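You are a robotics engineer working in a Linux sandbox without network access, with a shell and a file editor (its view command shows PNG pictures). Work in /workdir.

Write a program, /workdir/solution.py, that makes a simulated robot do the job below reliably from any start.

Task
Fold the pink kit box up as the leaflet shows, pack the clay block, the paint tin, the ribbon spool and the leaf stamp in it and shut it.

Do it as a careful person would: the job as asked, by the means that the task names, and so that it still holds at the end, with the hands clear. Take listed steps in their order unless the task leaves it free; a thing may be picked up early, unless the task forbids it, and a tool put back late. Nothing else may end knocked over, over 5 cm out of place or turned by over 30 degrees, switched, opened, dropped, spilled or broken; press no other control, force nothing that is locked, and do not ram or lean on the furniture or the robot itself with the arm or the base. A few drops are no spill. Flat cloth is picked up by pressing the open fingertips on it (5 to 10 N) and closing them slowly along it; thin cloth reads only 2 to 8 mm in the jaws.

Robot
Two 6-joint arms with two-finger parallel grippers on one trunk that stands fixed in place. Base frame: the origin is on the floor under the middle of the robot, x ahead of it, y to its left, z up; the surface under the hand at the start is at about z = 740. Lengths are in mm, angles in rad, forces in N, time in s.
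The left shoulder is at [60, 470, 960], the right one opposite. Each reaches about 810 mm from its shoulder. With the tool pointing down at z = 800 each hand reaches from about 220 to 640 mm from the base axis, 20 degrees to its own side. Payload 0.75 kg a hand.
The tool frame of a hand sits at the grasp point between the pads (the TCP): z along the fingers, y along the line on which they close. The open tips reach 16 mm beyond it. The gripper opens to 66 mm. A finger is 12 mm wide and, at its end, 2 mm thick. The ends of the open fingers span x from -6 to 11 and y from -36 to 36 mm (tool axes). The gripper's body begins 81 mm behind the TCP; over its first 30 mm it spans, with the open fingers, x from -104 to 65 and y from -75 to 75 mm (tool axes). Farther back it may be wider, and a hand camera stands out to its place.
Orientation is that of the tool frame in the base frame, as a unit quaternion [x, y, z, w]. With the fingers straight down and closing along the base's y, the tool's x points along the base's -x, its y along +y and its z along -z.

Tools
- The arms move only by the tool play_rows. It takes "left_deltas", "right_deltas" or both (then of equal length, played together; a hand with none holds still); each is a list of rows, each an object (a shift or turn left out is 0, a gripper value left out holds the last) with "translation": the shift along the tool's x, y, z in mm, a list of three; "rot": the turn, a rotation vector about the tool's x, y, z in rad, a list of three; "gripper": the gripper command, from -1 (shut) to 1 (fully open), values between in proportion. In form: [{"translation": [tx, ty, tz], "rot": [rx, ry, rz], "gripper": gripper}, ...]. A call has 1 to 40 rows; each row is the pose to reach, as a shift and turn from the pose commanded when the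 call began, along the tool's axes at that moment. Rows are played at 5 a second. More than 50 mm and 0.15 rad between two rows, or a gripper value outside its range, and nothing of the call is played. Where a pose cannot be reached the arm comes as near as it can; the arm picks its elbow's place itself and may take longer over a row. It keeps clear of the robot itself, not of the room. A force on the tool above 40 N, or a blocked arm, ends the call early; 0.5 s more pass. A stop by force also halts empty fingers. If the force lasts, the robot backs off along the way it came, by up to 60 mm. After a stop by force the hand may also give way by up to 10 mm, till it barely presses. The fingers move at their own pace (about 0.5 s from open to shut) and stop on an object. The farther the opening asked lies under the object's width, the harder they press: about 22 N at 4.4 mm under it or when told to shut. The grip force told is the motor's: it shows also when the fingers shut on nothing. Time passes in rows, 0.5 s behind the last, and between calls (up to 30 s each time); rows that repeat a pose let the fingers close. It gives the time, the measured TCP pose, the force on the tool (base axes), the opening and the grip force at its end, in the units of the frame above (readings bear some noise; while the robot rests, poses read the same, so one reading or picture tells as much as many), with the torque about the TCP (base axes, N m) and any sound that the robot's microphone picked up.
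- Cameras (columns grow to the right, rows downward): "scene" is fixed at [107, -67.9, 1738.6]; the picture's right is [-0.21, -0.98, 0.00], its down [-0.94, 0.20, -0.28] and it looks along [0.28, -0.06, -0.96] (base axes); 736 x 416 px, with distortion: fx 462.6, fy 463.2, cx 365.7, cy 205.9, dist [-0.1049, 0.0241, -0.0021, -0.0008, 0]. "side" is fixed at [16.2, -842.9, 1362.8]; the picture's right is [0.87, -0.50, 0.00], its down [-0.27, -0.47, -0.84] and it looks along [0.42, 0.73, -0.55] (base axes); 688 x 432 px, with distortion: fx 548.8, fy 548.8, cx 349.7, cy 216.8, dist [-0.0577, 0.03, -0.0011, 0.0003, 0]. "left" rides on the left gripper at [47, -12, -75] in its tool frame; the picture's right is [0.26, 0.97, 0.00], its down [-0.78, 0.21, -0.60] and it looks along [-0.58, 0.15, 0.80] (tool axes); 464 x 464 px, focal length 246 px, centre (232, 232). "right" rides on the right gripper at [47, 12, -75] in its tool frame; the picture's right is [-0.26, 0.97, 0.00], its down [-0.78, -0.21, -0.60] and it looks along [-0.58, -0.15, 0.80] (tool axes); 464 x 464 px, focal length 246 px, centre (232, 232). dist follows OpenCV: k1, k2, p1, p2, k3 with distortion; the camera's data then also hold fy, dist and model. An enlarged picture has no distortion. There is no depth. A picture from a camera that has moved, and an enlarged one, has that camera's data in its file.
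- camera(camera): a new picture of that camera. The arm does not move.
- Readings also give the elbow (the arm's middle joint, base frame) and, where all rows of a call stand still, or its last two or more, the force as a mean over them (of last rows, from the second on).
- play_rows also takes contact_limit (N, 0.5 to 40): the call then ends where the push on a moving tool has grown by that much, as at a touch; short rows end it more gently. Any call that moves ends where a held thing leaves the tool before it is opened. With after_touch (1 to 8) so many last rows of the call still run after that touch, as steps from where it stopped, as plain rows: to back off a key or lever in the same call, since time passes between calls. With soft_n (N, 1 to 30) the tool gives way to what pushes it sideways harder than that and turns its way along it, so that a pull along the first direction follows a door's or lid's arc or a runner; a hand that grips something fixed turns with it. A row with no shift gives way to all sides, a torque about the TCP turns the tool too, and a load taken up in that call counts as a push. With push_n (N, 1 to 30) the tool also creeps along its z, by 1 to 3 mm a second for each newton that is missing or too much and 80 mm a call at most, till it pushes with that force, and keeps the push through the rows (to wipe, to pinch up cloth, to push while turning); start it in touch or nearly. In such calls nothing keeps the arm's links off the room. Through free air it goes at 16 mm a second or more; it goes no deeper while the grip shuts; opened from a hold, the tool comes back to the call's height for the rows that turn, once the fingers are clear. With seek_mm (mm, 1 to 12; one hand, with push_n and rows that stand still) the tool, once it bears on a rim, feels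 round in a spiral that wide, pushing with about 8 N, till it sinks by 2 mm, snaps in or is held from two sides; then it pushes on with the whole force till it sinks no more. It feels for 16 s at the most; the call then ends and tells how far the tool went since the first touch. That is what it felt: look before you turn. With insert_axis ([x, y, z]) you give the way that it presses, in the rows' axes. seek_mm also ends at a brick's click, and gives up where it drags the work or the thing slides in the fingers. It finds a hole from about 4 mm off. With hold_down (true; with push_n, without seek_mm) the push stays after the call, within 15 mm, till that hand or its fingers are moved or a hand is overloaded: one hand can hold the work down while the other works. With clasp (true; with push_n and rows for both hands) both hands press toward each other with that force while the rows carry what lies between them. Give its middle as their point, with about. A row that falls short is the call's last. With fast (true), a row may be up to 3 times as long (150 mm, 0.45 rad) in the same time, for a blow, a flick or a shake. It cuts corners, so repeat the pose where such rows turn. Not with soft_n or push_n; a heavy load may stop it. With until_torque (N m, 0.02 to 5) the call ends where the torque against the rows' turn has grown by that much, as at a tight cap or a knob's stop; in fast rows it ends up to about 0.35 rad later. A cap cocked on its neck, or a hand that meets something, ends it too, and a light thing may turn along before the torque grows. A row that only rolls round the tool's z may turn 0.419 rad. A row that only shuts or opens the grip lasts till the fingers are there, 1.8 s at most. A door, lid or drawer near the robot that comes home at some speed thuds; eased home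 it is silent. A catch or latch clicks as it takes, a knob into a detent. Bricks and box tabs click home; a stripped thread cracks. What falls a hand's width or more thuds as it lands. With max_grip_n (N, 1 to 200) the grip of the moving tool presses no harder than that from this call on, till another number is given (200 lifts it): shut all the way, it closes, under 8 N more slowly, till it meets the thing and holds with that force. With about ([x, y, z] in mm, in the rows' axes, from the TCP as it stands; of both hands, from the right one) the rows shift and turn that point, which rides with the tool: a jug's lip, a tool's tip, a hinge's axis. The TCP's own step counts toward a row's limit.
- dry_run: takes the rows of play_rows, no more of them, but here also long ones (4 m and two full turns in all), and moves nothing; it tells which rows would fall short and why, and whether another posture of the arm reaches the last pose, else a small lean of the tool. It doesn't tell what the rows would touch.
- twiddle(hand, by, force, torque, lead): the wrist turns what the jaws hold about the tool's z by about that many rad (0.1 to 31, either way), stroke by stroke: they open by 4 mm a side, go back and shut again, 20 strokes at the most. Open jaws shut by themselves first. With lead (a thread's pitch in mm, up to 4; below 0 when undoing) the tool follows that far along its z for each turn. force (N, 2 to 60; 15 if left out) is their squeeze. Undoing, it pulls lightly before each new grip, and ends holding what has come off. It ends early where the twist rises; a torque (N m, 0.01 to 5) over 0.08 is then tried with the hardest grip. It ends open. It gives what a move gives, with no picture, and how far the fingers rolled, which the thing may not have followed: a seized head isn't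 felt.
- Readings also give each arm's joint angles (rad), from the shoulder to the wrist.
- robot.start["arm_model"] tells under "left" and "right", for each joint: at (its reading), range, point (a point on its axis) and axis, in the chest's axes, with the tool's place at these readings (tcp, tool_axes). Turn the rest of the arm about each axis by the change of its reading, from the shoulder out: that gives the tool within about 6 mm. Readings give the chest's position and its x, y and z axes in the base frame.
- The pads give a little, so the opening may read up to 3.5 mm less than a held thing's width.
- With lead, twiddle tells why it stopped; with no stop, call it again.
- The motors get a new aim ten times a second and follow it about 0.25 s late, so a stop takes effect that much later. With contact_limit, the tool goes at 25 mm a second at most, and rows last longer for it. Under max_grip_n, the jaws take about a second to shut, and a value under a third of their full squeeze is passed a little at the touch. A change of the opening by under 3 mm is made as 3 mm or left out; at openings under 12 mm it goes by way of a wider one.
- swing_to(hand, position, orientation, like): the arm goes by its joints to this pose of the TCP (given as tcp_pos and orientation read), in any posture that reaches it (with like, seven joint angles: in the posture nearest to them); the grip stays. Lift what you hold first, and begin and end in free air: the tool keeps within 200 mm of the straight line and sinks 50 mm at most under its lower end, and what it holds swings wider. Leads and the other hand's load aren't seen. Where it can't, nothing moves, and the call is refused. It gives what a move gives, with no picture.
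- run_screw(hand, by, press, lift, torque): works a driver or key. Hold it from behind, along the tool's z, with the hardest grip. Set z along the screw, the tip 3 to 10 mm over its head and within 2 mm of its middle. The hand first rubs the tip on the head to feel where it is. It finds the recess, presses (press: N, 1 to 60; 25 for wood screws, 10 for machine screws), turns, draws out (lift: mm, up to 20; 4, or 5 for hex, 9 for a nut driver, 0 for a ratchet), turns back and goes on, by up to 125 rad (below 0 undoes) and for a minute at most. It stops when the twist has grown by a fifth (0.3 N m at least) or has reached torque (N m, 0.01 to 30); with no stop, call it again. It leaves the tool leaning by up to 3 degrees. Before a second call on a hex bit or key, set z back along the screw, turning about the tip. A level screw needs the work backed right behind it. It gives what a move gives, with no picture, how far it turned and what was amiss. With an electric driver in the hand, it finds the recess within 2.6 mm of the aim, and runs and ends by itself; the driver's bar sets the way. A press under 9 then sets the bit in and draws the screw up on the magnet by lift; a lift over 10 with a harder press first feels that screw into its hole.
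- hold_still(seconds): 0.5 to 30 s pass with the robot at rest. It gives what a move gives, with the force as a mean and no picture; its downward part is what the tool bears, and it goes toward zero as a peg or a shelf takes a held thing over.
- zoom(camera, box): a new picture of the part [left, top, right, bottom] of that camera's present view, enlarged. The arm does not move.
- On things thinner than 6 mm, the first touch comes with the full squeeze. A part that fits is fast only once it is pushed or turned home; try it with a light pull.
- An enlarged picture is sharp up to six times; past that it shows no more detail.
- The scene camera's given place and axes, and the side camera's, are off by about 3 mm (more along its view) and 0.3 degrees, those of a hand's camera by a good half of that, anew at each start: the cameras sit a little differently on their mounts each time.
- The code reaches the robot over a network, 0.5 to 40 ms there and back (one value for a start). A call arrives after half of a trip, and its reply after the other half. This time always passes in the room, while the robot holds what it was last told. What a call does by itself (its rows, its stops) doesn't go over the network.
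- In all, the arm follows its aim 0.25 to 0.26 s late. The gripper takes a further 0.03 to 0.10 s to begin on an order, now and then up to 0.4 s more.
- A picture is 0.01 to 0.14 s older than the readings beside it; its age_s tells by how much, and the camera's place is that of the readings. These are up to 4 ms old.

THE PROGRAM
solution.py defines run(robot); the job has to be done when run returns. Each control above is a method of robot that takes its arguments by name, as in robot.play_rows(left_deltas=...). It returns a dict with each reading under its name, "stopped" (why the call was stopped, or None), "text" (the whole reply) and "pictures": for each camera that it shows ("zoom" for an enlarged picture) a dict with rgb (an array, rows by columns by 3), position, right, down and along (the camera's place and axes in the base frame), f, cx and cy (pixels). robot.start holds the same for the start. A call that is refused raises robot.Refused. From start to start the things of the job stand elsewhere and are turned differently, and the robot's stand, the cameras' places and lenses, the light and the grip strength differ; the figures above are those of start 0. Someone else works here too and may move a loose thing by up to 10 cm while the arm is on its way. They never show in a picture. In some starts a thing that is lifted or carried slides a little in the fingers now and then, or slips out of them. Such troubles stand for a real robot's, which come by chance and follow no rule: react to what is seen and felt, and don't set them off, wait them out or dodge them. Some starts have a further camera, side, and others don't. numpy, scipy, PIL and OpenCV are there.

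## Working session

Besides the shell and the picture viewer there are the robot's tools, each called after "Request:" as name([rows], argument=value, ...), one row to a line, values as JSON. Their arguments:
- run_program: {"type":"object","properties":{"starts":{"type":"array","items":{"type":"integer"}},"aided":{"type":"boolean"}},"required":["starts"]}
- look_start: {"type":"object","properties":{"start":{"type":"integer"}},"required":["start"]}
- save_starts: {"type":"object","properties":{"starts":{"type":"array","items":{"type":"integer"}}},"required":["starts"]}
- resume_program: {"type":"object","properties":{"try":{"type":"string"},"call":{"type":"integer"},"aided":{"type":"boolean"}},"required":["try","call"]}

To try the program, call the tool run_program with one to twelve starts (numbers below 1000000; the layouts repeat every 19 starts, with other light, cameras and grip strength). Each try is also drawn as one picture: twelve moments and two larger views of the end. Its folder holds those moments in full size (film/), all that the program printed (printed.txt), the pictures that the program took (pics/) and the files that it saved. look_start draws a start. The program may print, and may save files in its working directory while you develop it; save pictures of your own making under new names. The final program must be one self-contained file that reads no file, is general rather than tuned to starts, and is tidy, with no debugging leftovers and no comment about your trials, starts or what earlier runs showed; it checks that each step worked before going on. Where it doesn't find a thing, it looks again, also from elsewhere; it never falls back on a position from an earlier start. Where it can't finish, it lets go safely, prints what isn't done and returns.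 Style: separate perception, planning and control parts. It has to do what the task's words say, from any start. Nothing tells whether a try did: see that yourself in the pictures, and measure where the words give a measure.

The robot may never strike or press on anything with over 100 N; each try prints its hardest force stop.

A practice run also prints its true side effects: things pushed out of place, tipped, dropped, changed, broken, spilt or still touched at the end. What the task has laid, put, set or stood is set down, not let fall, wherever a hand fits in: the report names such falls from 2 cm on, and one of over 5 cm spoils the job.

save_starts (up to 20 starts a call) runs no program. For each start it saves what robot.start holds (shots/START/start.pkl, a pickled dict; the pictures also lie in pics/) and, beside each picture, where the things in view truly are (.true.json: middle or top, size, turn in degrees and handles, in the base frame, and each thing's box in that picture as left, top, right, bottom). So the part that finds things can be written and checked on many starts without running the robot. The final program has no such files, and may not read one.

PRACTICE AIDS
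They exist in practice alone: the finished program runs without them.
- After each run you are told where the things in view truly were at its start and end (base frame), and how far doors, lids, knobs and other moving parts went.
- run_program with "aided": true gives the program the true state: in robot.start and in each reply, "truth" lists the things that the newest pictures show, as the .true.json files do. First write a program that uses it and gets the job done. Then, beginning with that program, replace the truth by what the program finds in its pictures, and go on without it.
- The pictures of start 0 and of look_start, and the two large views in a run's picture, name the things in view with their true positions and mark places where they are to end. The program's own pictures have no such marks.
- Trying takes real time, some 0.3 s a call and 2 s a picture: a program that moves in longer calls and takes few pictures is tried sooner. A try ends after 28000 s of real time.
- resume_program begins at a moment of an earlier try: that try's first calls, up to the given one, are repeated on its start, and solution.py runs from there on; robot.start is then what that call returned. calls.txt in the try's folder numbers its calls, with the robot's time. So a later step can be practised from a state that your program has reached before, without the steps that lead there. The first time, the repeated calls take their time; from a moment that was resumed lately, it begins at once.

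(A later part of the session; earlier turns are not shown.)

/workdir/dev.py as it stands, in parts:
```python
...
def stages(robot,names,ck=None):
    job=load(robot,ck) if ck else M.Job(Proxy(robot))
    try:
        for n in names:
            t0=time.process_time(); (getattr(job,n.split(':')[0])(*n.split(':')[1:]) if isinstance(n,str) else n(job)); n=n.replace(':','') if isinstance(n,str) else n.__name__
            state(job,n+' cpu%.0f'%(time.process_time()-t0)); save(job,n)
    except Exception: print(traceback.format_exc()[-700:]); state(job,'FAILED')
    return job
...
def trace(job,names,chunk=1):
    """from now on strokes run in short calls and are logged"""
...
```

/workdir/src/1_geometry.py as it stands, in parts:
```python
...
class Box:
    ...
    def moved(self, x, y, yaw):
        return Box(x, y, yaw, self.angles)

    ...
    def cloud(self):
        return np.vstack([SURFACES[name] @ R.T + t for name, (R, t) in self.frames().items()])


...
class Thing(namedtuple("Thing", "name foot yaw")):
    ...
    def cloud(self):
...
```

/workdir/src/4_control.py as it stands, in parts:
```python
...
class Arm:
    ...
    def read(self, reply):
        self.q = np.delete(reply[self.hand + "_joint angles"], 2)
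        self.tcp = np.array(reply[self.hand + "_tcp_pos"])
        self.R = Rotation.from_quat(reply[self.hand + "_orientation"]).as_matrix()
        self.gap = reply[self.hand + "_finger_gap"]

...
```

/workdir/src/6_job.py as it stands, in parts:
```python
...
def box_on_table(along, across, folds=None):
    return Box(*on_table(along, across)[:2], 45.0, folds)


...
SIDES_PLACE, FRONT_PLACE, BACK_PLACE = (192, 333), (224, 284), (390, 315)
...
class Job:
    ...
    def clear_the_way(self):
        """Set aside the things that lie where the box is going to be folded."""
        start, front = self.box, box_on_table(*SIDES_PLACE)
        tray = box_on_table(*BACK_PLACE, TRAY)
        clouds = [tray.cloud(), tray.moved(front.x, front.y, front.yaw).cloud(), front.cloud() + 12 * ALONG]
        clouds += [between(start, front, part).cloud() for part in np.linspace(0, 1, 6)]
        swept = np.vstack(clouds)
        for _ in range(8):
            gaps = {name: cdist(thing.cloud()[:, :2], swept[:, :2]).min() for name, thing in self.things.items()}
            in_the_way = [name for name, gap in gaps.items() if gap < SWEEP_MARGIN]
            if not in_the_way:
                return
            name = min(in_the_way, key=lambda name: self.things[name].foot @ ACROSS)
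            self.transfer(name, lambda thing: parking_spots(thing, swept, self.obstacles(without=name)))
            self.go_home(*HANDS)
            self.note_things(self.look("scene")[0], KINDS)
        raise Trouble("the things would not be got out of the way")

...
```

```bash
cd /workdir && cat src/4_control.py
```

```text
# ========================================================================= control

STIFFNESS = np.array([190, 350, 280, 65, 120, 50.0])  # of the joints, N m / rad
BRACING = 0.5                                        # the share of a push that the other hand takes
SLOW_SHOULDER = 0.012                                # what a shoulder lags more in a slow lift, rad
ROW_SHIFT, ROW_TURN = 42.0, 0.13                     # the most that one row moves

# A place for the fingertips, with the force that they are to exert there, the row length on the
# way to it, the directions in which they must truly get there, and those in which they feel for
# the work. A Row is the same in joint angles.
Way = namedtuple("Way", "tip R gap push step firm feel", defaults=(NO_FORCE, ROW_SHIFT, (), ()))
Row = namedtuple("Row", "q gap push planted", defaults=(False,))


def friction_band(q):
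    """How far each joint's command must lead it, when moving back and when moving forth."""
    reach = UPPER_ARM[0] * np.cos(q[1]) + UPPER_ARM[2] * np.sin(q[1]) + FOREARM * np.sin(q[1] + q[2])
    return (np.array([-4, -9 - 0.077 * reach, -16, -5, -6.5, -6]) / 1000,
            np.array([3, -4, 3.5, 5, 6.5, 6]) / 1000)


class Arm:
    """One arm: its readings, their errors, and the commands that make up for soft joints."""

    def __init__(self, hand, belief, reply):
        self.hand, self.belief = hand, belief
        self.read(reply)
        self.aim = Row(self.q, OPEN, NO_FORCE)
        self.lose_track()

    def read(self, reply):
        self.q = np.delete(reply[self.hand + "_joint angles"], 2)
        self.tcp = np.array(reply[self.hand + "_tcp_pos"])
        self.R = Rotation.from_quat(reply[self.hand + "_orientation"]).as_matrix()
        self.gap = reply[self.hand + "_finger_gap"]

    def lose_track(self):
        """The command is no longer known; take it that the arm rests where it reads."""
        self.loaded, self.lead = self.q, sum(friction_band(self.q)) / 2
        self.aim = Row(self.q, self.aim.gap, NO_FORCE)
        self.tracked = False

    def corrected(self, q, tcp, R):
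        error = self.belief.hand_error(self.hand, q)
        R = spin(error[3:]) @ R
        return tcp + error[:3] + R @ TIP, R

    @property
    def tip(self):
        """Where the fingertips truly are."""
        return self.corrected(self.q, self.tcp, self.R)[0]

    @property
    def goal(self):
        """Where the fingertips were last sent."""
        return Way(*self.corrected(self.aim.q, *forward(self.hand, self.aim.q)[:2]), self.aim.gap, self.aim.push)

    def joints(self, tip, R):
        """The joint readings at which the hand truly has this pose."""
        q = inverse(self.hand, tip - R @ TIP, R)
        for _ in range(2):
            if q is not None:
                error = self.belief.hand_error(self.hand, q)
                q = inverse(self.hand, tip - R @ TIP - error[:3], spin(-error[3:]) @ R)
        if q is None:
            raise Trouble(f"the {self.hand} hand cannot reach {np.round(tip)}")
        return q

    def spheres(self, rows):
        """Centres and radii of the spheres that hold the hand and forearm, for each row."""
        faults = self.belief.mean[self.belief.index[self.hand]]
        centres, radii = zip(*(balls(self.hand, row.q + faults[:6], row.gap) for row in rows))
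        return np.array(centres) + faults[8:11], np.array(radii)

    def line(self, ways, start=None):
        """Rows that lead the fingertips along straight lines through the ways."""
        rows, last = [], start or self.goal
        for way in ways:
            twist = rotvec(last.R.T @ way.R)
            count = int(max(1, np.ceil(np.linalg.norm(way.tip - last.tip) / way.step),
                            np.ceil(np.linalg.norm(twist) / ROW_TURN), np.ceil(abs(way.gap - last.gap) / 22),
                            np.ceil(np.linalg.norm(way.push - last.push) / 5)))
            for part in np.arange(1, count + 1) / count:
                q = self.joints(last.tip + part * (way.tip - last.tip), last.R @ spin(part * twist))
                rows.append(Row(q, last.gap + part * (way.gap - last.gap), last.push + part * (way.push - last.push)))
            last = way
        return rows

    def sweep(self, start, end, gap):
        """Rows that turn all joints evenly from one posture to another."""
        poses = [forward(self.hand, q) for q in np.linspace(start, end, 9)]
        pace = max(max(np.linalg.norm(b.tcp - a.tcp) / ROW_SHIFT, np.linalg.norm(rotvec(a.R.T @ b.R)) / ROW_TURN)
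                   for a, b in zip(poses, poses[1:]))
        return [Row(q, gap, NO_FORCE) for q in np.linspace(start, end, int(8 * pace) + 2)[1:]]

    def commands(self, rows):
        """Joint commands, with the gap as a seventh value, led by what friction and the push will cost."""
        commands = [np.r_[self.loaded + self.lead, self.aim.gap]]
        for row in rows:
            posture = forward(self.hand, row.q)
            wrench = np.r_[row.push, np.cross(posture.R @ TIP, row.push)]
            loaded = row.q + posture.jacobian.T @ wrench / 1000 / STIFFNESS
            low, high = friction_band(row.q)
            low[1] -= np.interp(abs(loaded[1] - self.loaded[1]), (0.02, 0.04), (SLOW_SHOULDER, 0))
            moving = np.clip((loaded - self.loaded) / 0.002, -1, 1) * (not row.planted)
            self.lead = np.clip(self.lead + np.abs(moving) * (np.where(moving > 0, high, low) - self.lead), low, high)
            self.aim, self.loaded = row, loaded
            commands.append(np.r_[loaded + self.lead, row.gap])
        return np.array(commands)

    def strides(self, commands):
        """The step between each two commands, as a share of the longest row allowed."""
        poses = [forward(self.hand, command) for command in commands]
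        return [max(np.linalg.norm(b.tcp - a.tcp) / 48, np.linalg.norm(rotvec(a.R.T @ b.R)) / 0.144)
                for a, b in zip(poses, poses[1:])]

    def deltas(self, commands):
        """All commands after the first, as rows for play_rows."""
        origin, *poses = (forward(self.hand, command) for command in commands)
        return [{"translation": (origin.R.T @ (pose.tcp - origin.tcp)).tolist(),
                 "rot": rotvec(origin.R.T @ pose.R).tolist(),
                 "gripper": float(np.clip(2 * command[6] / OPEN - 1, -1, 1))}
                for pose, command in zip(poses, commands[1:])]


class Rig:
    """Both arms and the cameras."""

    def __init__(self, robot, belief):
        self.robot = robot
        self.arms = {hand: Arm(hand, belief, robot.start) for hand in HANDS}

    def take(self, reply):
        for arm in self.arms.values():
            arm.read(reply)
        return reply

    def play(self, paths, **options):
        """Play rows for one hand or both."""
        count = max(map(len, paths.values()))
        commands = {hand: self.arms[hand].commands(rows + rows[-1:] * (count - len(rows)))
                    for hand, rows in paths.items()}
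        splits = np.ceil(np.max([self.arms[hand].strides(commands[hand]) for hand in paths], 0) + 1e-6)
        moments = np.concatenate([[0]] + [steps(i, i + 1, 1 / split + 1e-9) for i, split in enumerate(splits)])
        for first in range(0, len(moments) - 1, 40):
            deltas = {hand + "_deltas": self.arms[hand].deltas(np.column_stack(
                [np.interp(moments[first:first + 41], range(count + 1), column) for column in commands[hand].T]))
                for hand in paths}
            try:
                reply = self.take(self.robot.play_rows(**deltas, **options))
                fault = reply["stopped"] or ("out of reach" in reply["text"] and "a pose was out of reach")
            except self.robot.Refused as refusal:
                fault = str(refusal)
            if fault:
                for hand in paths:
                    self.arms[hand].lose_track()
                raise Trouble(f"a move ended early: {fault}")

    def move(self, ways, **options):
        """Lead the fingertips of one hand or both along straight lines."""
        self.play({hand: self.arms[hand].line(path) for hand, path in ways.items()}, **options)

    def press_home(self, ways, send, give=lambda: 0.0):
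        """Aim farther, by send(ways), till the fingertips have got to their ways in the firm directions.

        give() tells how far the work has given way meanwhile.
        """
        aims = ways
        for _ in range(3):
            misses = {hand: sum(axis * ((way.tip + give() - self.arms[hand].tip) @ axis) for axis in way.firm)
                      for hand, way in ways.items()}
            if max(map(np.linalg.norm, misses.values())) < 2.5:
                return
            aims = {hand: aim._replace(tip=aim.tip + 0.8 * np.clip(misses[hand], -7, 7)) for hand, aim in aims.items()}
            send({hand: [aim, aim] for hand, aim in aims.items()})

    def stroke(self, hand, ways, holder):
        """One hand makes a stroke while the other, which holds the work down, braces against it."""
        arm, bracing = self.arms[hand], self.arms[holder]
        hold, held_at = bracing.aim._replace(push=bracing.aim.push * UP, planted=True), bracing.tip

        def send(paths):
            rows = arm.line(paths[hand])
            self.play({hand: rows, holder: [hold._replace(push=hold.push - BRACING * row.push * [1, 1, 0]) for row in rows]})

        while ways:
            count = next((i + 1 for i, way in enumerate(ways) if way.firm or way.feel), len(ways))
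            last = ways[count - 1]
            send({hand: ways[:count]})
            self.press_home({hand: last}, send, lambda: (bracing.tip - held_at) * [1, 1, 0])
            beyond = sum(direction * np.clip((arm.tip - last.tip) @ direction, 0, 7) for direction in last.feel)
            ways = [way._replace(tip=way.tip + beyond) for way in ways[count:]]
            held_at = bracing.tip if last.feel else held_at

    def regain_track(self, hand):
        """Give the arm an absolute command, from which later rows can be reckoned. Needs free air."""
        arm = self.arms[hand]
        low, high = friction_band(arm.q)
        q = arm.q + (low + high) / 2
        pose = forward(hand, q)
        self.take(self.robot.swing_to(hand=hand, position=pose.tcp.tolist(),
                                      orientation=Rotation.from_matrix(pose.R).as_quat().tolist(),
                                      like=np.insert(q, 2, 0.0).tolist()))
        arm.lead = np.clip(q - arm.q, low, high)
        arm.loaded = q - arm.lead
        arm.aim, arm.tracked = Row(arm.loaded, arm.aim.gap, NO_FORCE), True

    def shoot(self, camera):
        view = View(self.robot.camera(camera=camera)["pictures"][camera])
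        if camera in HANDS:
            return Shot(camera, view, self.arms[camera].q, self.arms[camera].tcp)
        return Shot(camera, view, None, view.origin)
```

```bash
cd /workdir && cat src/1_geometry.py
```

```text
"""Fold the pink kit box, pack the four things in it and shut it.

Parts: geometry (arms, hands, box), perception, control, planning, the job.
Lengths are in mm and forces in N; hinge angles and leans are in degrees.
"""
import copy
import itertools
from collections import namedtuple
from functools import partial

import cv2
import numpy as np
from scipy import ndimage
from scipy.spatial import cKDTree
from scipy.spatial.distance import cdist
from scipy.spatial.transform import Rotation

# ======================================================================== geometry

UP = np.array([0.0, 0.0, 1.0])
NO_FORCE = np.zeros(3)
TABLE_Z = 740.0
ALONG, ACROSS = np.array([[1.0, 1.0, 0.0], [1.0, -1.0, 0.0]]) / np.sqrt(2)  # the table's own axes
TABLE_EDGE, WALL = 145.0, 628.0  # across the table to its left edge, and along it to the wall behind
CHEST = 170.0                    # how far the robot's chest plate stands out over the table
LEAFLET_LEAN = np.radians(25)
HANDS = ("left", "right")
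OTHER = {"left": "right", "right": "left"}


class Trouble(Exception):
    """A step did not work."""


def unit(v):
    v = np.asarray(v, float)
    return v / np.linalg.norm(v)


def spin(rotvec):
    return cv2.Rodrigues(np.asarray(rotvec, float))[0]


def turn(axis, degrees):
    return spin(np.asarray(axis, float) * np.radians(degrees))


def rotvec(R):
    return Rotation.from_matrix(R).as_rotvec()


def heading(degrees):
    return np.array([np.cos(np.radians(degrees)), np.sin(np.radians(degrees)), 0.0])


def steps(first, last, most):
    """Evenly spaced values after `first` up to `last`, at most `most` apart."""
    return np.linspace(first, last, max(1, int(np.ceil(abs(last - first) / most))) + 1)[1:]


def on_table(along, across, height=0.0):
    return along * ALONG + across * ACROSS + (TABLE_Z + height) * UP


# ---- arms: shoulder swivel, shoulder, elbow and a three-axis wrist

SHOULDER = {"left": np.array([60.0, 470.0, 960.0]), "right": np.array([60.0, -470.0, 960.0])}
MIRROR = {"left": -1.0, "right": 1.0}
UPPER_ARM = np.array([59.55, 0.0, 300.0])
FOREARM, WRIST_TO_TCP = 300.0, 200.0
TOOL_IN_FLANGE = np.array([[0.0, 0.0, 1.0], [0.0, 1.0, 0.0], [-1.0, 0.0, 0.0]])
JOINT_LOW = np.array([-3.0, -1.75, 0.45, -2.6, 0.2, -2.95])
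JOINT_HIGH = np.array([3.0, 1.17, 3.0, 2.6, 2.1, 2.95])
TIP = np.array([3.0, 0.0, 16.0])  # midway between the fingertips, in tool axes
OPEN = 66.0

Posture = namedtuple("Posture", "tcp R jacobian elbow wrist")


def forward(hand, q):
    m, shoulder = MIRROR[hand], SHOULDER[hand]
    R1 = spin([0, 0, m * q[0]])
    R2 = R1 @ spin([0, q[1], 0])
    R3 = R2 @ spin([0, q[2] - np.pi / 2, 0])
    R4 = R3 @ spin([m * q[3], 0, 0])
    R5 = R4 @ spin([0, q[4], 0])
    R = R5 @ spin([m * q[5], 0, 0]) @ TOOL_IN_FLANGE
    elbow = shoulder + R2 @ UPPER_ARM
    wrist = elbow + FOREARM * R3[:, 0]
    tcp = wrist + WRIST_TO_TCP * R[:, 2]
    axes = np.array([m * UP, R1[:, 1], R1[:, 1], m * R3[:, 0], R4[:, 1], m * R5[:, 0]])
    arms = tcp - np.array([shoulder, shoulder, elbow, wrist, wrist, wrist])
    return Posture(tcp, R, np.vstack([np.cross(axes, arms).T, axes.T]), elbow, wrist)


def inverse(hand, tcp, R):
    """The elbow-up joint angles for a pose of the tool, or None beyond reach."""
    m, upper = MIRROR[hand], np.linalg.norm(UPPER_ARM)
    bend = np.arctan2(UPPER_ARM[0], UPPER_ARM[2])
    d = tcp - WRIST_TO_TCP * R[:, 2] - SHOULDER[hand]
    span, swivel = np.linalg.norm(d), np.arctan2(d[1], d[0])
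    if not 50 < span < upper + FOREARM:
        return None
    q2 = (np.arctan2(np.hypot(d[0], d[1]), d[2]) - bend
          - np.arccos((upper ** 2 + span ** 2 - FOREARM ** 2) / (2 * upper * span)))
    q3 = np.pi + bend - np.arccos((upper ** 2 + FOREARM ** 2 - span ** 2) / (2 * upper * FOREARM))
    M = (spin([0, 0, swivel]) @ spin([0, q2 + q3 - np.pi / 2, 0])).T @ R @ TOOL_IN_FLANGE.T
    return np.array([m * swivel, q2, q3, m * np.arctan2(M[1, 0], -M[2, 0]),
                     np.arccos(np.clip(M[0, 0], -1, 1)), m * np.arctan2(M[0, 1], M[0, 2])])


def comfortable(q):
    return q is not None and bool(np.all(q > JOINT_LOW) and np.all(q < JOINT_HIGH))


def tool_axes(closing, pitch=0.0, lean=0.0, flip=1):
    """A hand whose fingers close along the level direction `closing`.

    Pitch makes the fingers point that way, lean tips them about the closing line,
    and flip chooses the side of the hand camera.
    """
    side = np.cross(closing, UP)
    y = turn(side, pitch) @ closing
    z = turn(y, lean) @ turn(side, pitch) @ -UP
    return np.column_stack([np.cross(flip * y, z), flip * y, z])


# ---- the hand and forearm as spheres (x, y, z, radius), for keeping clear of things

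FINGER_BALLS = np.array([[3, 1.5, 12, 4], [3, 4, 0, 7], [2, 8, -18, 12], [13, 14, -42, 14],
                         [-13, 14, -42, 14], [14, 14, -62, 14], [-14, 14, -62, 14]], float)
BODY_BALLS = np.array([[0, -54, -90, 25], [0, -20, -92, 28], [0, 20, -92, 28], [0, 54, -90, 25],
                       [47, 0, -84, 22], [-45, 0, -112, 24], [-82, 0, -115, 30],
                       [0, 0, -125, 40], [0, 0, -165, 38], [0, 0, -200, 42]], float)


def balls(hand, q, gap):
    """Centres and radii of the spheres; the fingers' come first."""
    posture = forward(hand, q)
    finger = FINGER_BALLS + [0, gap / 2, 0, 0]
    local = np.vstack([finger, finger * [1, -1, 1, 1], BODY_BALLS])
    forearm = np.linspace(posture.wrist, posture.elbow, 7)[1:]
    return (np.vstack([posture.tcp + local[:, :3] @ posture.R.T, forearm]),
            np.r_[local[:, 3], np.full(len(forearm), 38.0)])


# ---- the box. In its own axes u runs to the front wall and v to the left of that.

CARD = 2.8
Panel = namedtuple("Panel", "parent hinge outward outline")


def box_panels():
    def across(half):
        return half + [(u, -v) for u, v in half[::-1]]

    def panel(parent, hinge, outward, outline):
        return Panel(parent, np.array([*hinge, CARD / 2]), np.array([*outward, 0.0]), np.array(outline, float))

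    panels = {
        "base": panel(None, (0, 0), (1, 0), across([(91.5, 86.5), (-91.5, 86.5)])),
        "front": panel("base", (91.5, 0), (1, 0), across([(140, 88), (98, 88), (91.5, 86.5)])),
        "top": panel("front", (140, 0), (1, 0), across([(147, 84.5), (140, 84.5)])),
        "inner": panel("top", (147, 0), (1, 0), across([(193, 29.5), (196, 31.5), (196, 62), (193, 64),
                                                        (193, 81), (147, 84)])),
        "back": panel("base", (-91.5, 0), (-1, 0), across([(-91.5, 86.5), (-140, 86.5)])),
        "lid": panel("back", (-140, 0), (-1, 0), across([(-140, 83), (-312.5, 83)])),
        "flap": panel("lid", (-312.5, 0), (-1, 0), across([(-312.5, 80), (-352.5, 68)])),
    }
    pairs = [
        ("side", "base", (0, 86.5), (0, 1), [(-88.5, 86.5), (88.5, 86.5), (88.5, 134.5), (-88.5, 134.5)]),
        ("front ear", "side", (88.5, 110), (1, 0),
         [(88.5, 90), (148.5, 90), (148.5, 123), (128, 133), (88.5, 133)]),
        ("back ear", "side", (-88.5, 110), (-1, 0),
         [(-88.5, 90), (-88.5, 133), (-123.5, 133), (-143.5, 123), (-143.5, 90)]),
        ("wing", "lid", (-226, 82.5), (0, 1), [(-146, 82.5), (-147, 91), (-152, 99), (-162, 108), (-176, 117),
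                                               (-190, 123.5), (-290, 124), (-306, 82.5)]),
    ]
    for (name, parent, hinge, outward, outline), (mark, sign) in itertools.product(pairs, (("+", 1), ("-", -1))):
        panels[name + mark] = panel(parent + mark if parent == "side" else parent, np.multiply(hinge, (1, sign)),
                                    np.multiply(outward, (1, sign)), np.multiply(outline, (1, sign)))
    return panels


PANELS = box_panels()


class Box:
    """Where the box lies and how far each crease is bent."""

    def __init__(self, x, y, yaw, angles=None):
        self.x, self.y, self.yaw = x, y, yaw
        self.angles = {name: 0.0 for name in PANELS} | (angles or {})
        self.R = turn(UP, yaw)
        self.origin = np.array([x, y, TABLE_Z])
        self.u, self.v = self.R[:, 0], self.R[:, 1]

    def bent(self, angles):
        return Box(self.x, self.y, self.yaw, self.angles | angles)

    def moved(self, x, y, yaw):
        return Box(x, y, yaw, self.angles)

    def at(self, u, v, z=0.0):
        return self.origin + self.R @ [u, v, z]

    def local(self, points):
        return (points - self.origin) @ self.R

    def frames(self):
        """For each panel (R, t), which take a point of the flat blank to the room."""
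        frames = {}
        for name, panel in PANELS.items():
            R, t = frames.get(panel.parent, (self.R, self.origin))
            bend = turn([panel.outward[1], -panel.outward[0], 0], self.angles[name])
            frames[name] = (R @ bend, t + R @ (panel.hinge - bend @ panel.hinge))
        return frames

    def outlines(self):
        return {name: np.c_[PANELS[name].outline, np.full(len(PANELS[name].outline), CARD / 2)] @ R.T + t
                for name, (R, t) in self.frames().items()}


    def crease(self, name):
        """The middle of a panel's hinge, the way out of it when flat, and the way that it folds."""
        panel = PANELS[name]
        R, t = self.frames()[panel.parent]
        return R @ panel.hinge + t, R @ panel.outward, R[:, 2]

    def cloud(self):
        return np.vstack([SURFACES[name] @ R.T + t for name, (R, t) in self.frames().items()])


def surface_samples(outline, spacing=9.0):
    low, high = outline.min(0), outline.max(0)
    grid = itertools.product(*(np.r_[a, steps(a, b, spacing)] for a, b in zip(low, high)))
    polygon = outline.astype(np.float32)
    return np.array([(u, v, CARD / 2) for u, v in grid if cv2.pointPolygonTest(polygon, (u, v), True) > -4])


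SURFACES = {name: surface_samples(panel.outline) for name, panel in PANELS.items()}

# ---- the things to pack: size, the grip that each takes, and its top as patches of colour.
# A patch is (shape, length, width, sideways offset, colour as a multiple of the table's).

WHITE, BLUE, YELLOW = (2.3, 2.0, 2.3), (0.72, 0.8, 1.4), (2.4, 1.7, 0.3)
Kind = namedtuple("Kind", "size round grip patches")
KINDS = {
    "clay block": Kind((75, 50, 18), False, 7, [("box", 75, 50, 0, WHITE), ("box", 75, 9, 20.5, BLUE)]),
    "paint tin": Kind((46, 46, 19), True, 12, [("oval", 46, 46, 0, BLUE), ("oval", 35, 35, 0, WHITE)]),
    "ribbon spool": Kind((52, 52, 18), True, 8, [("oval", 52, 52, 0, WHITE), ("oval", 48, 48, 0, YELLOW)]),
    "leaf stamp": Kind((50, 34, 19), False, 12, [("box", 50, 34, 0, (2.0, 1.55, 1.3)),
                                                 ("oval", 37, 20, 0, (0.9, 1.2, 0.85))]),
}


class Thing(namedtuple("Thing", "name foot yaw")):
    """One of the things to pack; foot is the middle of its underside."""

    @property
    def kind(self):
        return KINDS[self.name]

    def cloud(self):
        length, width, height = self.kind.size
        angles = np.linspace(0, 2 * np.pi, 32, endpoint=False)
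        rim = np.c_[np.cos(angles), np.sin(angles)]
        if not self.kind.round:
            rim /= np.abs(rim).max(1, keepdims=True)
        local = np.vstack([np.c_[rim * scale * [length / 2, width / 2], np.full(len(rim), z)]
                           for scale, z in ((1, 3), (1, height / 2), (1, height), (0.5, height))])
        return self.foot + local @ turn(UP, self.yaw).T
```

```bash
cd /workdir && cat src/2_vision.py src/3_belief.py
```

```text
# ====================================================================== perception


class View:
    """A picture with its camera, and the pixels sorted into pink card and green table."""

    def __init__(self, picture):
        self.rgb = picture["rgb"]
        self.origin = np.array(picture["position"], float)
        self.axes = np.column_stack([picture["right"], picture["down"], picture["along"]])
        self.focal = np.array([picture["f"], picture.get("fy") or picture["f"]])
        self.centre = np.array([picture["cx"], picture["cy"]])
        self.dist = np.zeros(5) if picture.get("dist") is None else np.array(picture["dist"], float)
        self.smooth = cv2.GaussianBlur(self.rgb.astype(np.float32), (0, 0), 0.9)
        red, green, blue = np.moveaxis(np.log(self.smooth + 3), 2, 0)
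        magenta, bright = red + blue - 2 * green, self.smooth.max(2)
        self.pink = (magenta > 0.17) & (red - green > 0.2) & (bright > 50)
        self.green = (magenta < -0.14) & (red - green < 0.06) & (blue - green < -0.05) & (bright > 30)

    def shifted(self, pivot, error):
        """The same picture with its camera moved by an error: a shift, and a turn about the pivot."""
        view, R = copy.copy(self), spin(error[3:])
        view.origin, view.axes = pivot + error[:3] + R @ (self.origin - pivot), R @ self.axes
        return view

    def project(self, points):
        d = (np.asarray(points) - self.origin) @ self.axes
        xy = d[..., :2] / np.maximum(d[..., 2:], 1.0)
        if self.dist.any():
            k1, k2, p1, p2, k3 = self.dist
            x, y = xy[..., 0], xy[..., 1]
            r2 = np.minimum(x * x + y * y, 1.2)
            g = 1 + r2 * (k1 + r2 * (k2 + r2 * k3))
            xy = np.stack([x * g + 2 * p1 * x * y + p2 * (r2 + 2 * x * x),
                           y * g + p1 * (r2 + 2 * y * y) + 2 * p2 * x * y], -1)
        return self.centre + self.focal * xy

    def depth(self, points):
        return (np.asarray(points) - self.origin) @ self.axes[:, 2]

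    def hit(self, pixels, z):
        """Where the rays through these pixels meet the level z."""
        xy = (np.asarray(pixels, float).reshape(-1, 2) - self.centre) / self.focal
        if self.dist.any():
            xy = cv2.undistortPoints(xy[:, None], np.eye(3), self.dist)[:, 0]
        rays = np.c_[xy, np.ones(len(xy))] @ self.axes.T
        return self.origin + rays * ((z - self.origin[2]) / np.minimum(rays[:, 2:], -1e-3))

    def sample(self, layer, points, outside=0):
        """The values of an image layer at points of the room."""
        pixel = np.floor(self.project(points)).astype(int)
        size = np.array(layer.shape[1::-1])
        seen = np.all((pixel >= 0) & (pixel < size), -1) & (self.depth(points) > 10)
        pixel = np.clip(pixel, 0, size - 1)
        values = layer[pixel[..., 1], pixel[..., 0]]
        values[~seen] = outside
        return values

    def card_edges(self):
        """Pixels where pink card ends over the table, and the normals there."""
        red = self.smooth[..., 0] - self.smooth[..., 1]
        kernel = np.ones((7, 7), np.uint8)
        level = red - (cv2.dilate(red, kernel) + cv2.erode(red, kernel)) / 2
        near = ((ndimage.distance_transform_edt(~self.pink) < 2.5)
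                & (ndimage.distance_transform_edt(~self.green) < 5))
        points = []
        for step in ((0, 1), (1, 0)):
            here = level[:level.shape[0] - step[0], :level.shape[1] - step[1]]
            there = level[step[0]:, step[1]:]
            crossing = (here * there < 0) & (np.abs(here - there) > 3) & near[step[0]:, step[1]:]
            part = here[crossing] / (here[crossing] - there[crossing])
            points.append(np.argwhere(crossing) + part[:, None] * step)
        points = np.vstack(points)
        index = tuple(np.round(points).astype(int).T)
        slope = np.stack([cv2.Sobel(red, -1, 1, 0, ksize=5)[index], cv2.Sobel(red, -1, 0, 1, ksize=5)[index]], 1)
        return points[:, ::-1] + 0.5, -slope / (np.linalg.norm(slope, axis=1, keepdims=True) + 1e-6)


# ---- the box in a picture

def rim_samples(outline, spacing=2.0):
    """Points along a panel's outline, with the directions out of the panel."""
    following = np.roll(outline, -1, 0)
    sense = np.sign(np.sum(outline[:, 0] * following[:, 1] - outline[:, 1] * following[:, 0]))
    points, normals = [], []
    for a, b in zip(outline, following):
        count = max(1, int(np.linalg.norm(b - a) / spacing))
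        points += [a + (b - a) * (i + 0.5) / count for i in range(count)]
        normals += [sense * unit([b[1] - a[1], a[0] - b[0]])] * count
    return np.c_[points, np.zeros(len(points))], np.c_[normals, np.zeros(len(points))]


RIMS = {name: rim_samples(panel.outline) for name, panel in PANELS.items()}
SLOTS = [np.array([(83, 29.5 * s), (87.5, 29.5 * s), (87.5, 66 * s), (83, 66 * s)]) for s in (1, -1)]


def shown_faces(view, box):
    """For each panel: its frame, and the height in the card of the face that the camera sees."""
    return {name: (R, t, CARD if (view.origin - t) @ R[:, 2] > CARD / 2 else 0.0)
            for name, (R, t) in box.frames().items()}


def silhouette(view, box):
    mask = np.zeros(view.pink.shape, np.uint8)
    for name, (R, t, face) in shown_faces(view, box).items():
        points = (RIMS[name][0] + face * UP) @ R.T + t
        points = points[view.depth(points) > 15]
        if len(points) > 2:
            pixels = np.clip(view.project(points), -5000, 5000)
            cv2.fillPoly(mask, [np.round((pixels - 0.5) * 16).astype(np.int32)], 1, shift=4)
    return mask


def contour(view, box):
    """The rim points that make up the box's outline: {panel: (points, tangents)} on the flat blank."""
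    mask, found = silhouette(view, box), {}
    size = np.array(mask.shape[::-1])
    for name, (R, t, face) in shown_faces(view, box).items():
        flat, normals = RIMS[name][0] + face * UP, RIMS[name][1]
        tangents = np.cross(UP, normals) * (1 if face else -1)
        points = flat @ R.T + t
        pixels, outward = edge_in_picture(view, points, tangents @ R.T)
        probe = np.floor(pixels + 2.5 * outward).astype(int)
        keep = np.all((probe > -40) & (probe < size + 40), 1) & (view.depth(points) > 30)
        probe = np.clip(probe, 0, size - 1)
        keep &= mask[probe[:, 1], probe[:, 0]] == 0
        if keep.any():
            found[name] = (flat[keep], tangents[keep])
    return found


def edge_in_picture(view, points, tangents):
    pixels = view.project(points)
    along = view.project(points + 0.5 * tangents) - pixels
    along /= np.linalg.norm(along, axis=1, keepdims=True) + 1e-9
    return pixels, along[:, ::-1] * [-1, 1]


class Fit(namedtuple("Fit", "values information matched share")):
    @property
    def good(self):
        return self.matched > 80 and self.share > 0.55


def fit_outline(view, place, prior, scales=(14, 9, 5, 3, 2, 1.2, 0.9, 0.9)):
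    """Bring the box's outline onto the card's edges in the picture.

    place(values) gives the box and the camera's view for a vector of unknowns, which start
    at zero with the covariance `prior`. Gives the values, the information that the picture
    holds on them, the number of matched edge pixels and their share of all.
    """
    edges, edge_normals = view.card_edges()
    values, sigma = np.zeros(len(prior)), np.sqrt(np.diag(prior))
    stiffness = np.linalg.inv(prior)

    def rim(values, outline):
        box, seen = place(values)
        frames = box.frames()
        return edge_in_picture(seen, np.vstack([p @ frames[n][0].T + frames[n][1] for n, (p, _) in outline.items()]),
                               np.vstack([d @ frames[n][0].T for n, (_, d) in outline.items()]))

    for scale in scales:
        box, seen = place(values)
        outline = contour(seen, box)
        if not outline or len(edges) < 20:
            return Fit(values * 0, stiffness * 0, 0, 0.0)
        pixels, normals = rim(values, outline)
        slopes = np.stack([np.sum((rim(values + step, outline)[0] - pixels) * normals, 1) / step.sum()
                           for step in np.diag(sigma * 0.02)], 1)
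        tree = cKDTree(np.c_[pixels, normals * (2 * scale + 3)])
        distance, nearest = tree.query(np.c_[edges, edge_normals * (2 * scale + 3)])
        offset, A = np.sum((edges - pixels[nearest]) * normals[nearest], 1), slopes[nearest]
        close, change = distance < 4 * scale + 4, np.zeros(len(values))
        for _ in range(4):
            misfit = offset - A @ change
            weight = close / (1 + (misfit / scale) ** 2) ** 2 / 12
            information = A.T @ (A * weight[:, None])
            change = np.linalg.solve(information + stiffness, A.T @ (weight * offset) - stiffness @ values)
        values = values + change
    matched = int(np.sum(close & (np.abs(misfit) < 1.3)))
    return Fit(values, information, matched, matched / len(edges))



def table_grid(middle, reach, spacing, z):
    """A square of points at the level z; rows run along x and columns along y."""
    offsets = np.arange(-round(reach / spacing), round(reach / spacing) + 1) * spacing
    return np.stack(np.meshgrid(middle[0] + offsets, middle[1] + offsets, [z], indexing="ij"), -1)[:, :, 0]


TABLE_MIDDLE = on_table(250, 380)


def find_box(view, box):
    """Search the whole table for a box that is folded like this one."""
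    spacing, half = 4.0, 95
    grid = table_grid(TABLE_MIDDLE, 620, spacing, TABLE_Z)
    evidence = view.sample(view.pink.astype(np.float32) - view.green, grid)
    best = (-np.inf, box)
    for yaw in range(0, 360, 4):
        shape = np.zeros((2 * half + 1,) * 2, np.float32)
        for outline in box.moved(box.x, box.y, yaw).outlines().values():
            shadow = view.origin + (outline - view.origin) * (TABLE_Z - view.origin[2]) / (outline - view.origin)[:, 2:]
            cv2.fillPoly(shape, [np.round((shadow - box.origin)[:, 1::-1] / spacing + half).astype(np.int32)], 1.0)
        _, score, _, (column, row) = cv2.minMaxLoc(cv2.matchTemplate(evidence, shape, cv2.TM_CCORR))
        if score > best[0]:
            best = (score, box.moved(*grid[row + half, column + half, :2], yaw))
    return best[1]


# ---- the things and the leaflet in a picture

PINK = (2.37, 1.52, 1.9)


def balanced(view):
    """The picture's colours as multiples of the table's, with the pink card made to look like table."""
    if view.green.sum() + view.pink.sum() < 2000:
        raise Trouble("a picture shows neither the table nor the box")
    colours = view.smooth / np.median(np.vstack([view.smooth[view.green], view.smooth[view.pink] / PINK]), 0)
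    colours[view.pink] = 1.0
    colours[colours.max(2) < 0.8] = 0.8
    return colours.astype(np.float32)


def drawing(kind, yaw, spacing):
    """A thing's top, with a strip of table around it."""
    local = table_grid((0, 0), np.hypot(*kind.size[:2]) / 2 + 4 - 3 * kind.round, spacing, 0.0) @ turn(UP, yaw)
    picture = np.ones(local.shape, np.float32)
    for shape, length, width, offset, colour in kind.patches:
        x, y = np.abs(local[..., 0]), np.abs(local[..., 1] - offset)
        outside = (np.maximum(x - length / 2, y - width / 2) if shape == "box"
                   else (np.hypot(x / length, y / width) - 0.5) * width)
        cover = np.clip(0.5 - outside / max(spacing, 2), 0, 1)[..., None]
        picture += cover * (colour - picture)
    return picture


def find_thing(view, name, middle, reach, floor):
    """The best likeness of a thing within reach of a point, and how like it is, up to 1."""
    kind, colours = KINDS[name], balanced(view)
    yaws = np.arange(0, 360, 12)
    for spacing in (3.0, 1.0):
        grid = table_grid(middle, reach + max(kind.size), spacing, floor + kind.size[2])
        top_view, found = view.sample(colours, grid, outside=1.0), []
        for yaw in [0] if kind.round else yaws:
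            pattern = drawing(kind, yaw, spacing)
            scores = cv2.matchTemplate(top_view, pattern, cv2.TM_CCOEFF_NORMED)
            gain = cv2.matchTemplate(top_view, pattern, cv2.TM_CCOEFF) / (pattern.var((0, 1)).sum() * len(pattern) ** 2)
            _, score, _, (column, row) = cv2.minMaxLoc(scores * np.clip(gain / 0.45, 0, 1))
            found.append((score, yaw, *grid[row + len(pattern) // 2, column + len(pattern) // 2, :2]))
        score, yaw, *middle = max(found)
        reach, yaws = 0, yaw + np.arange(-10, 11, 2)
    return Thing(name, np.array([*middle, floor]), yaw), score


def find_leaflet(view):
    """Points on the leaflet, which leans back from its foot line; none where it is not seen."""
    grid = table_grid(TABLE_MIDDLE, 520, 4.0, TABLE_Z)
    colours = view.sample(balanced(view), grid)
    paper = (colours.min(2) > 1.35) & (grid @ ALONG < WALL - 40) & (grid @ ACROSS > TABLE_EDGE + 200)
    labels, count = ndimage.label(ndimage.binary_opening(ndimage.binary_fill_holes(paper), iterations=2))
    sizes = np.bincount(labels.ravel(), minlength=2)
    if count == 0 or sizes[1:].max() < 1000:
        return np.zeros((0, 3))
    shadow = grid[labels == 1 + sizes[1:].argmax()]
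    backs = [turn(UP, angle) @ ACROSS for angle in np.arange(-30, 30.5, 0.5)]
    back = max(backs, key=lambda way: np.sum(shadow @ way < np.min(shadow @ way) + 16))
    foot = shadow[shadow @ back < np.min(shadow @ back) + 16]
    side = np.cross(UP, back)
    corner = TABLE_Z * UP + np.min(foot @ back) * back + np.max(foot @ side) * side
    rise = np.cos(LEAFLET_LEAN) * UP + np.sin(LEAFLET_LEAN) * back
    return np.array([corner - a * side + b * rise for a in range(-6, 430, 12) for b in range(0, 301, 12)])


# ---- what all pictures so far have shown

def hand_error(hand, q, faults):
    """How a hand truly stands against its reading: a shift, and a turn about the TCP.

    The faults are the joints' zero offsets, the sag of shoulder and elbow, and a fixed shift and turn.
    """
    read = forward(hand, q)
    sag = -faults[6:8] * read.jacobian[2, 1:3] / 500
    true = forward(hand, q + faults[:6] + np.r_[0, sag, 0, 0, 0])
    return np.r_[true.tcp - read.tcp, rotvec(true.R @ read.R.T)] + faults[8:]


class Belief:
    """One Gaussian over the arms' faults, the cameras' mounts, and the box's place and folds."""

    ARM = np.r_[np.radians([1.3, 0.6, 0.6, 4, 1.5, 4, 0.4, 0.4]), 3, 3, 3, np.radians([0.4] * 3)]
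    HAND_MOUNT = np.r_[1.8, 1.8, 1.8, np.radians([0.2] * 3)]
    SCENE_MOUNT = np.r_[3, 3, 6, np.radians([0.3] * 3)]
    NOISE = {"scene": np.r_[0.5, 0.5, 0.5, np.radians([0.02] * 3)],
             **dict.fromkeys(HANDS, np.r_[0.8, 0.8, 0.8, np.radians([0.15] * 3)])}

    def __init__(self):
        spreads = {"left": self.ARM, "right": self.ARM, "left camera": self.HAND_MOUNT,
                   "right camera": self.HAND_MOUNT, "scene camera": self.SCENE_MOUNT,
                   "box": np.ones(3), **{name: [0.2] for name in PANELS}}
        ends = np.cumsum([len(spread) for spread in spreads.values()])
        self.index = {key: np.arange(end - len(spread), end) for (key, spread), end in zip(spreads.items(), ends)}
        self.mean = np.zeros(ends[-1])
        self.cov = np.diag(np.concatenate(list(spreads.values())) ** 2)

    def reset(self, key, value, spread):
        index = self.index[key]
        self.mean[index] = value
        self.cov[index], self.cov[:, index] = 0.0, 0.0
        self.cov[index, index] = np.square(spread)

    def loosen(self, key, spread):
        self.cov[self.index[key], self.index[key]] += np.square(spread)

    def spread(self, key):
        return np.sqrt(self.cov[self.index[key], self.index[key]])

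    @property
    def box(self):
        return Box(*self.mean[self.index["box"]], {name: self.mean[self.index[name][0]] for name in PANELS})

    def hand_error(self, hand, q):
        return hand_error(hand, q, self.mean[self.index[hand]])

    def camera_error(self, camera, q, state):
        mount = state[self.index[camera + " camera"]]
        if camera not in HANDS:
            return mount
        return hand_error(camera, q, state[self.index[camera]]) + (mount.reshape(2, 3) @ forward(camera, q).R.T).ravel()

    def corrected(self, shot):
        return shot.view.shifted(shot.pivot, self.camera_error(shot.camera, shot.q, self.mean))

    def observe(self, shot):
        """Learn from the box's outline in a picture, if that fits. Gives the fit."""
        loose = [name for name in PANELS if self.spread(name)[0] > 0.5]
        index = np.concatenate([self.index[key] for key in ["box"] + loose])

        def unknowns(state):
            return np.r_[self.camera_error(shot.camera, shot.q, state), state[index]]

        expected, angles = unknowns(self.mean), self.box.angles
        H = np.column_stack([(unknowns(self.mean + step) - expected) / 1e-4 for step in np.eye(len(self.mean)) * 1e-4])
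        prior = H @ self.cov @ H.T + np.diag(np.r_[self.NOISE[shot.camera], [0.01] * 3, [0.7] * len(loose)] ** 2)

        def place(values):
            values = expected + values
            return Box(*values[6:9], angles | dict(zip(loose, values[9:]))), shot.view.shifted(shot.pivot, values[:6])

        fit = fit_outline(shot.view, place, prior)
        if fit.good:
            gain = self.cov @ H.T @ np.linalg.inv(prior)
            self.mean += gain @ fit.values
            self.cov -= gain @ (prior - np.linalg.inv(np.linalg.inv(prior) + fit.information)) @ gain.T
        return fit


Shot = namedtuple("Shot", "camera view q pivot")  # a view, with the joints and TCP as read if it is a hand's
```

```bash
cd /workdir && python3 - <<'E'
p='src/6_job.py'; s=open(p).read()
s=s.replace("""        clouds = [tray.cloud(), tray.moved(front.x, front.y, front.yaw).cloud(), front.cloud() + 12 * ALONG]
""","""        clouds = [tray.cloud(), tray.moved(front.x, front.y, front.yaw).cloud(), front.cloud() + 12 * ALONG,
                  box_on_table(*FRONT_PLACE, {"side+": 70, "side-": 70}).cloud()]
""")
open(p,'w').write(s)
E
cat > solution.py <<'E'
exec(open('/workdir/dev.py').read())
def t(job): trace(job,['side-','side+','front ear-','front ear+','front','top','inner'],2)
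def run(robot):
    stages(robot,['survey','calibrate','clear_the_way','slide_blank',t,'raise_side:-','raise_side:+','fold_front_ear:-','fold_front_ear:+','slide_front','raise_front','roll_front'])
E
cat tmp/dry.py; cat sheet.py
```

```text
"""plan all stages offline: the fake robot plays the rows, and looks change nothing"""
import sys,os; sys.path.insert(0,'/workdir/tmp'); os.chdir('/tmp')
from fake import Fake
exec(open('/workdir/dev.py').read())
f=Fake(int(sys.argv[1])); open('log.txt','w')
T={t['name']:t for t in f.start['truth']}
def look(s,cam): s.box_known=True; return None,True
def note(s,v,names): pass
M.GAP_SLACK=99; M.Job.look=look; M.Job.note_things=note; M.find_leaflet=lambda v:M.NOTHING
def put(job):
    J.append(job)
    t=T['pink kit box']; job.expect(Box(*t['centre'][:2],t['yaw']-90),1)
    if len(sys.argv)>3:
      for n in KINDS:
        if n in T: job.things[n]=Thing(n,np.array([*T[n]['centre'][:2],740.]),T[n]['yaw'])
M.find_thing=lambda v,n,*a:(J[0].things[n],1); J=[]
stages(f,[put]+sys.argv[2].split(','))
import sys,glob,os
from PIL import Image, ImageDraw
run=sorted(glob.glob('runs/*'+(sys.argv[1] if sys.argv[1]!='-' else '')+'*'))[-1] if not os.path.isdir(sys.argv[1]) else sys.argv[1]
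fs=[f for f in sorted(glob.glob(run+'/pics/*.png')) if not os.path.basename(f).startswith('000')]
sel=eval('fs'+sys.argv[2]) if len(sys.argv)>2 else fs
H=int(sys.argv[3]) if len(sys.argv)>3 else 380
ims=[]
for f in sel:
    im=Image.open(f).convert('RGB'); im=im.resize((im.width*H//im.height,H)); ImageDraw.Draw(im).text((3,3),os.path.basename(f)[:-4],fill='yellow'); ims.append(im)
rows=[[]]
for im in ims:
    if sum(i.width for i in rows[-1])+im.width>1560: rows.append([])
    rows[-1].append(im)
W=Image.new('RGB',(max(sum(i.width for i in r) for r in rows),H*len(rows)))
for k,r in enumerate(rows):
    x=0
    for im in r: W.paste(im,(x,k*H)); x+=im.width
W.save('tmp/a.png'); print(run,len(fs))
```

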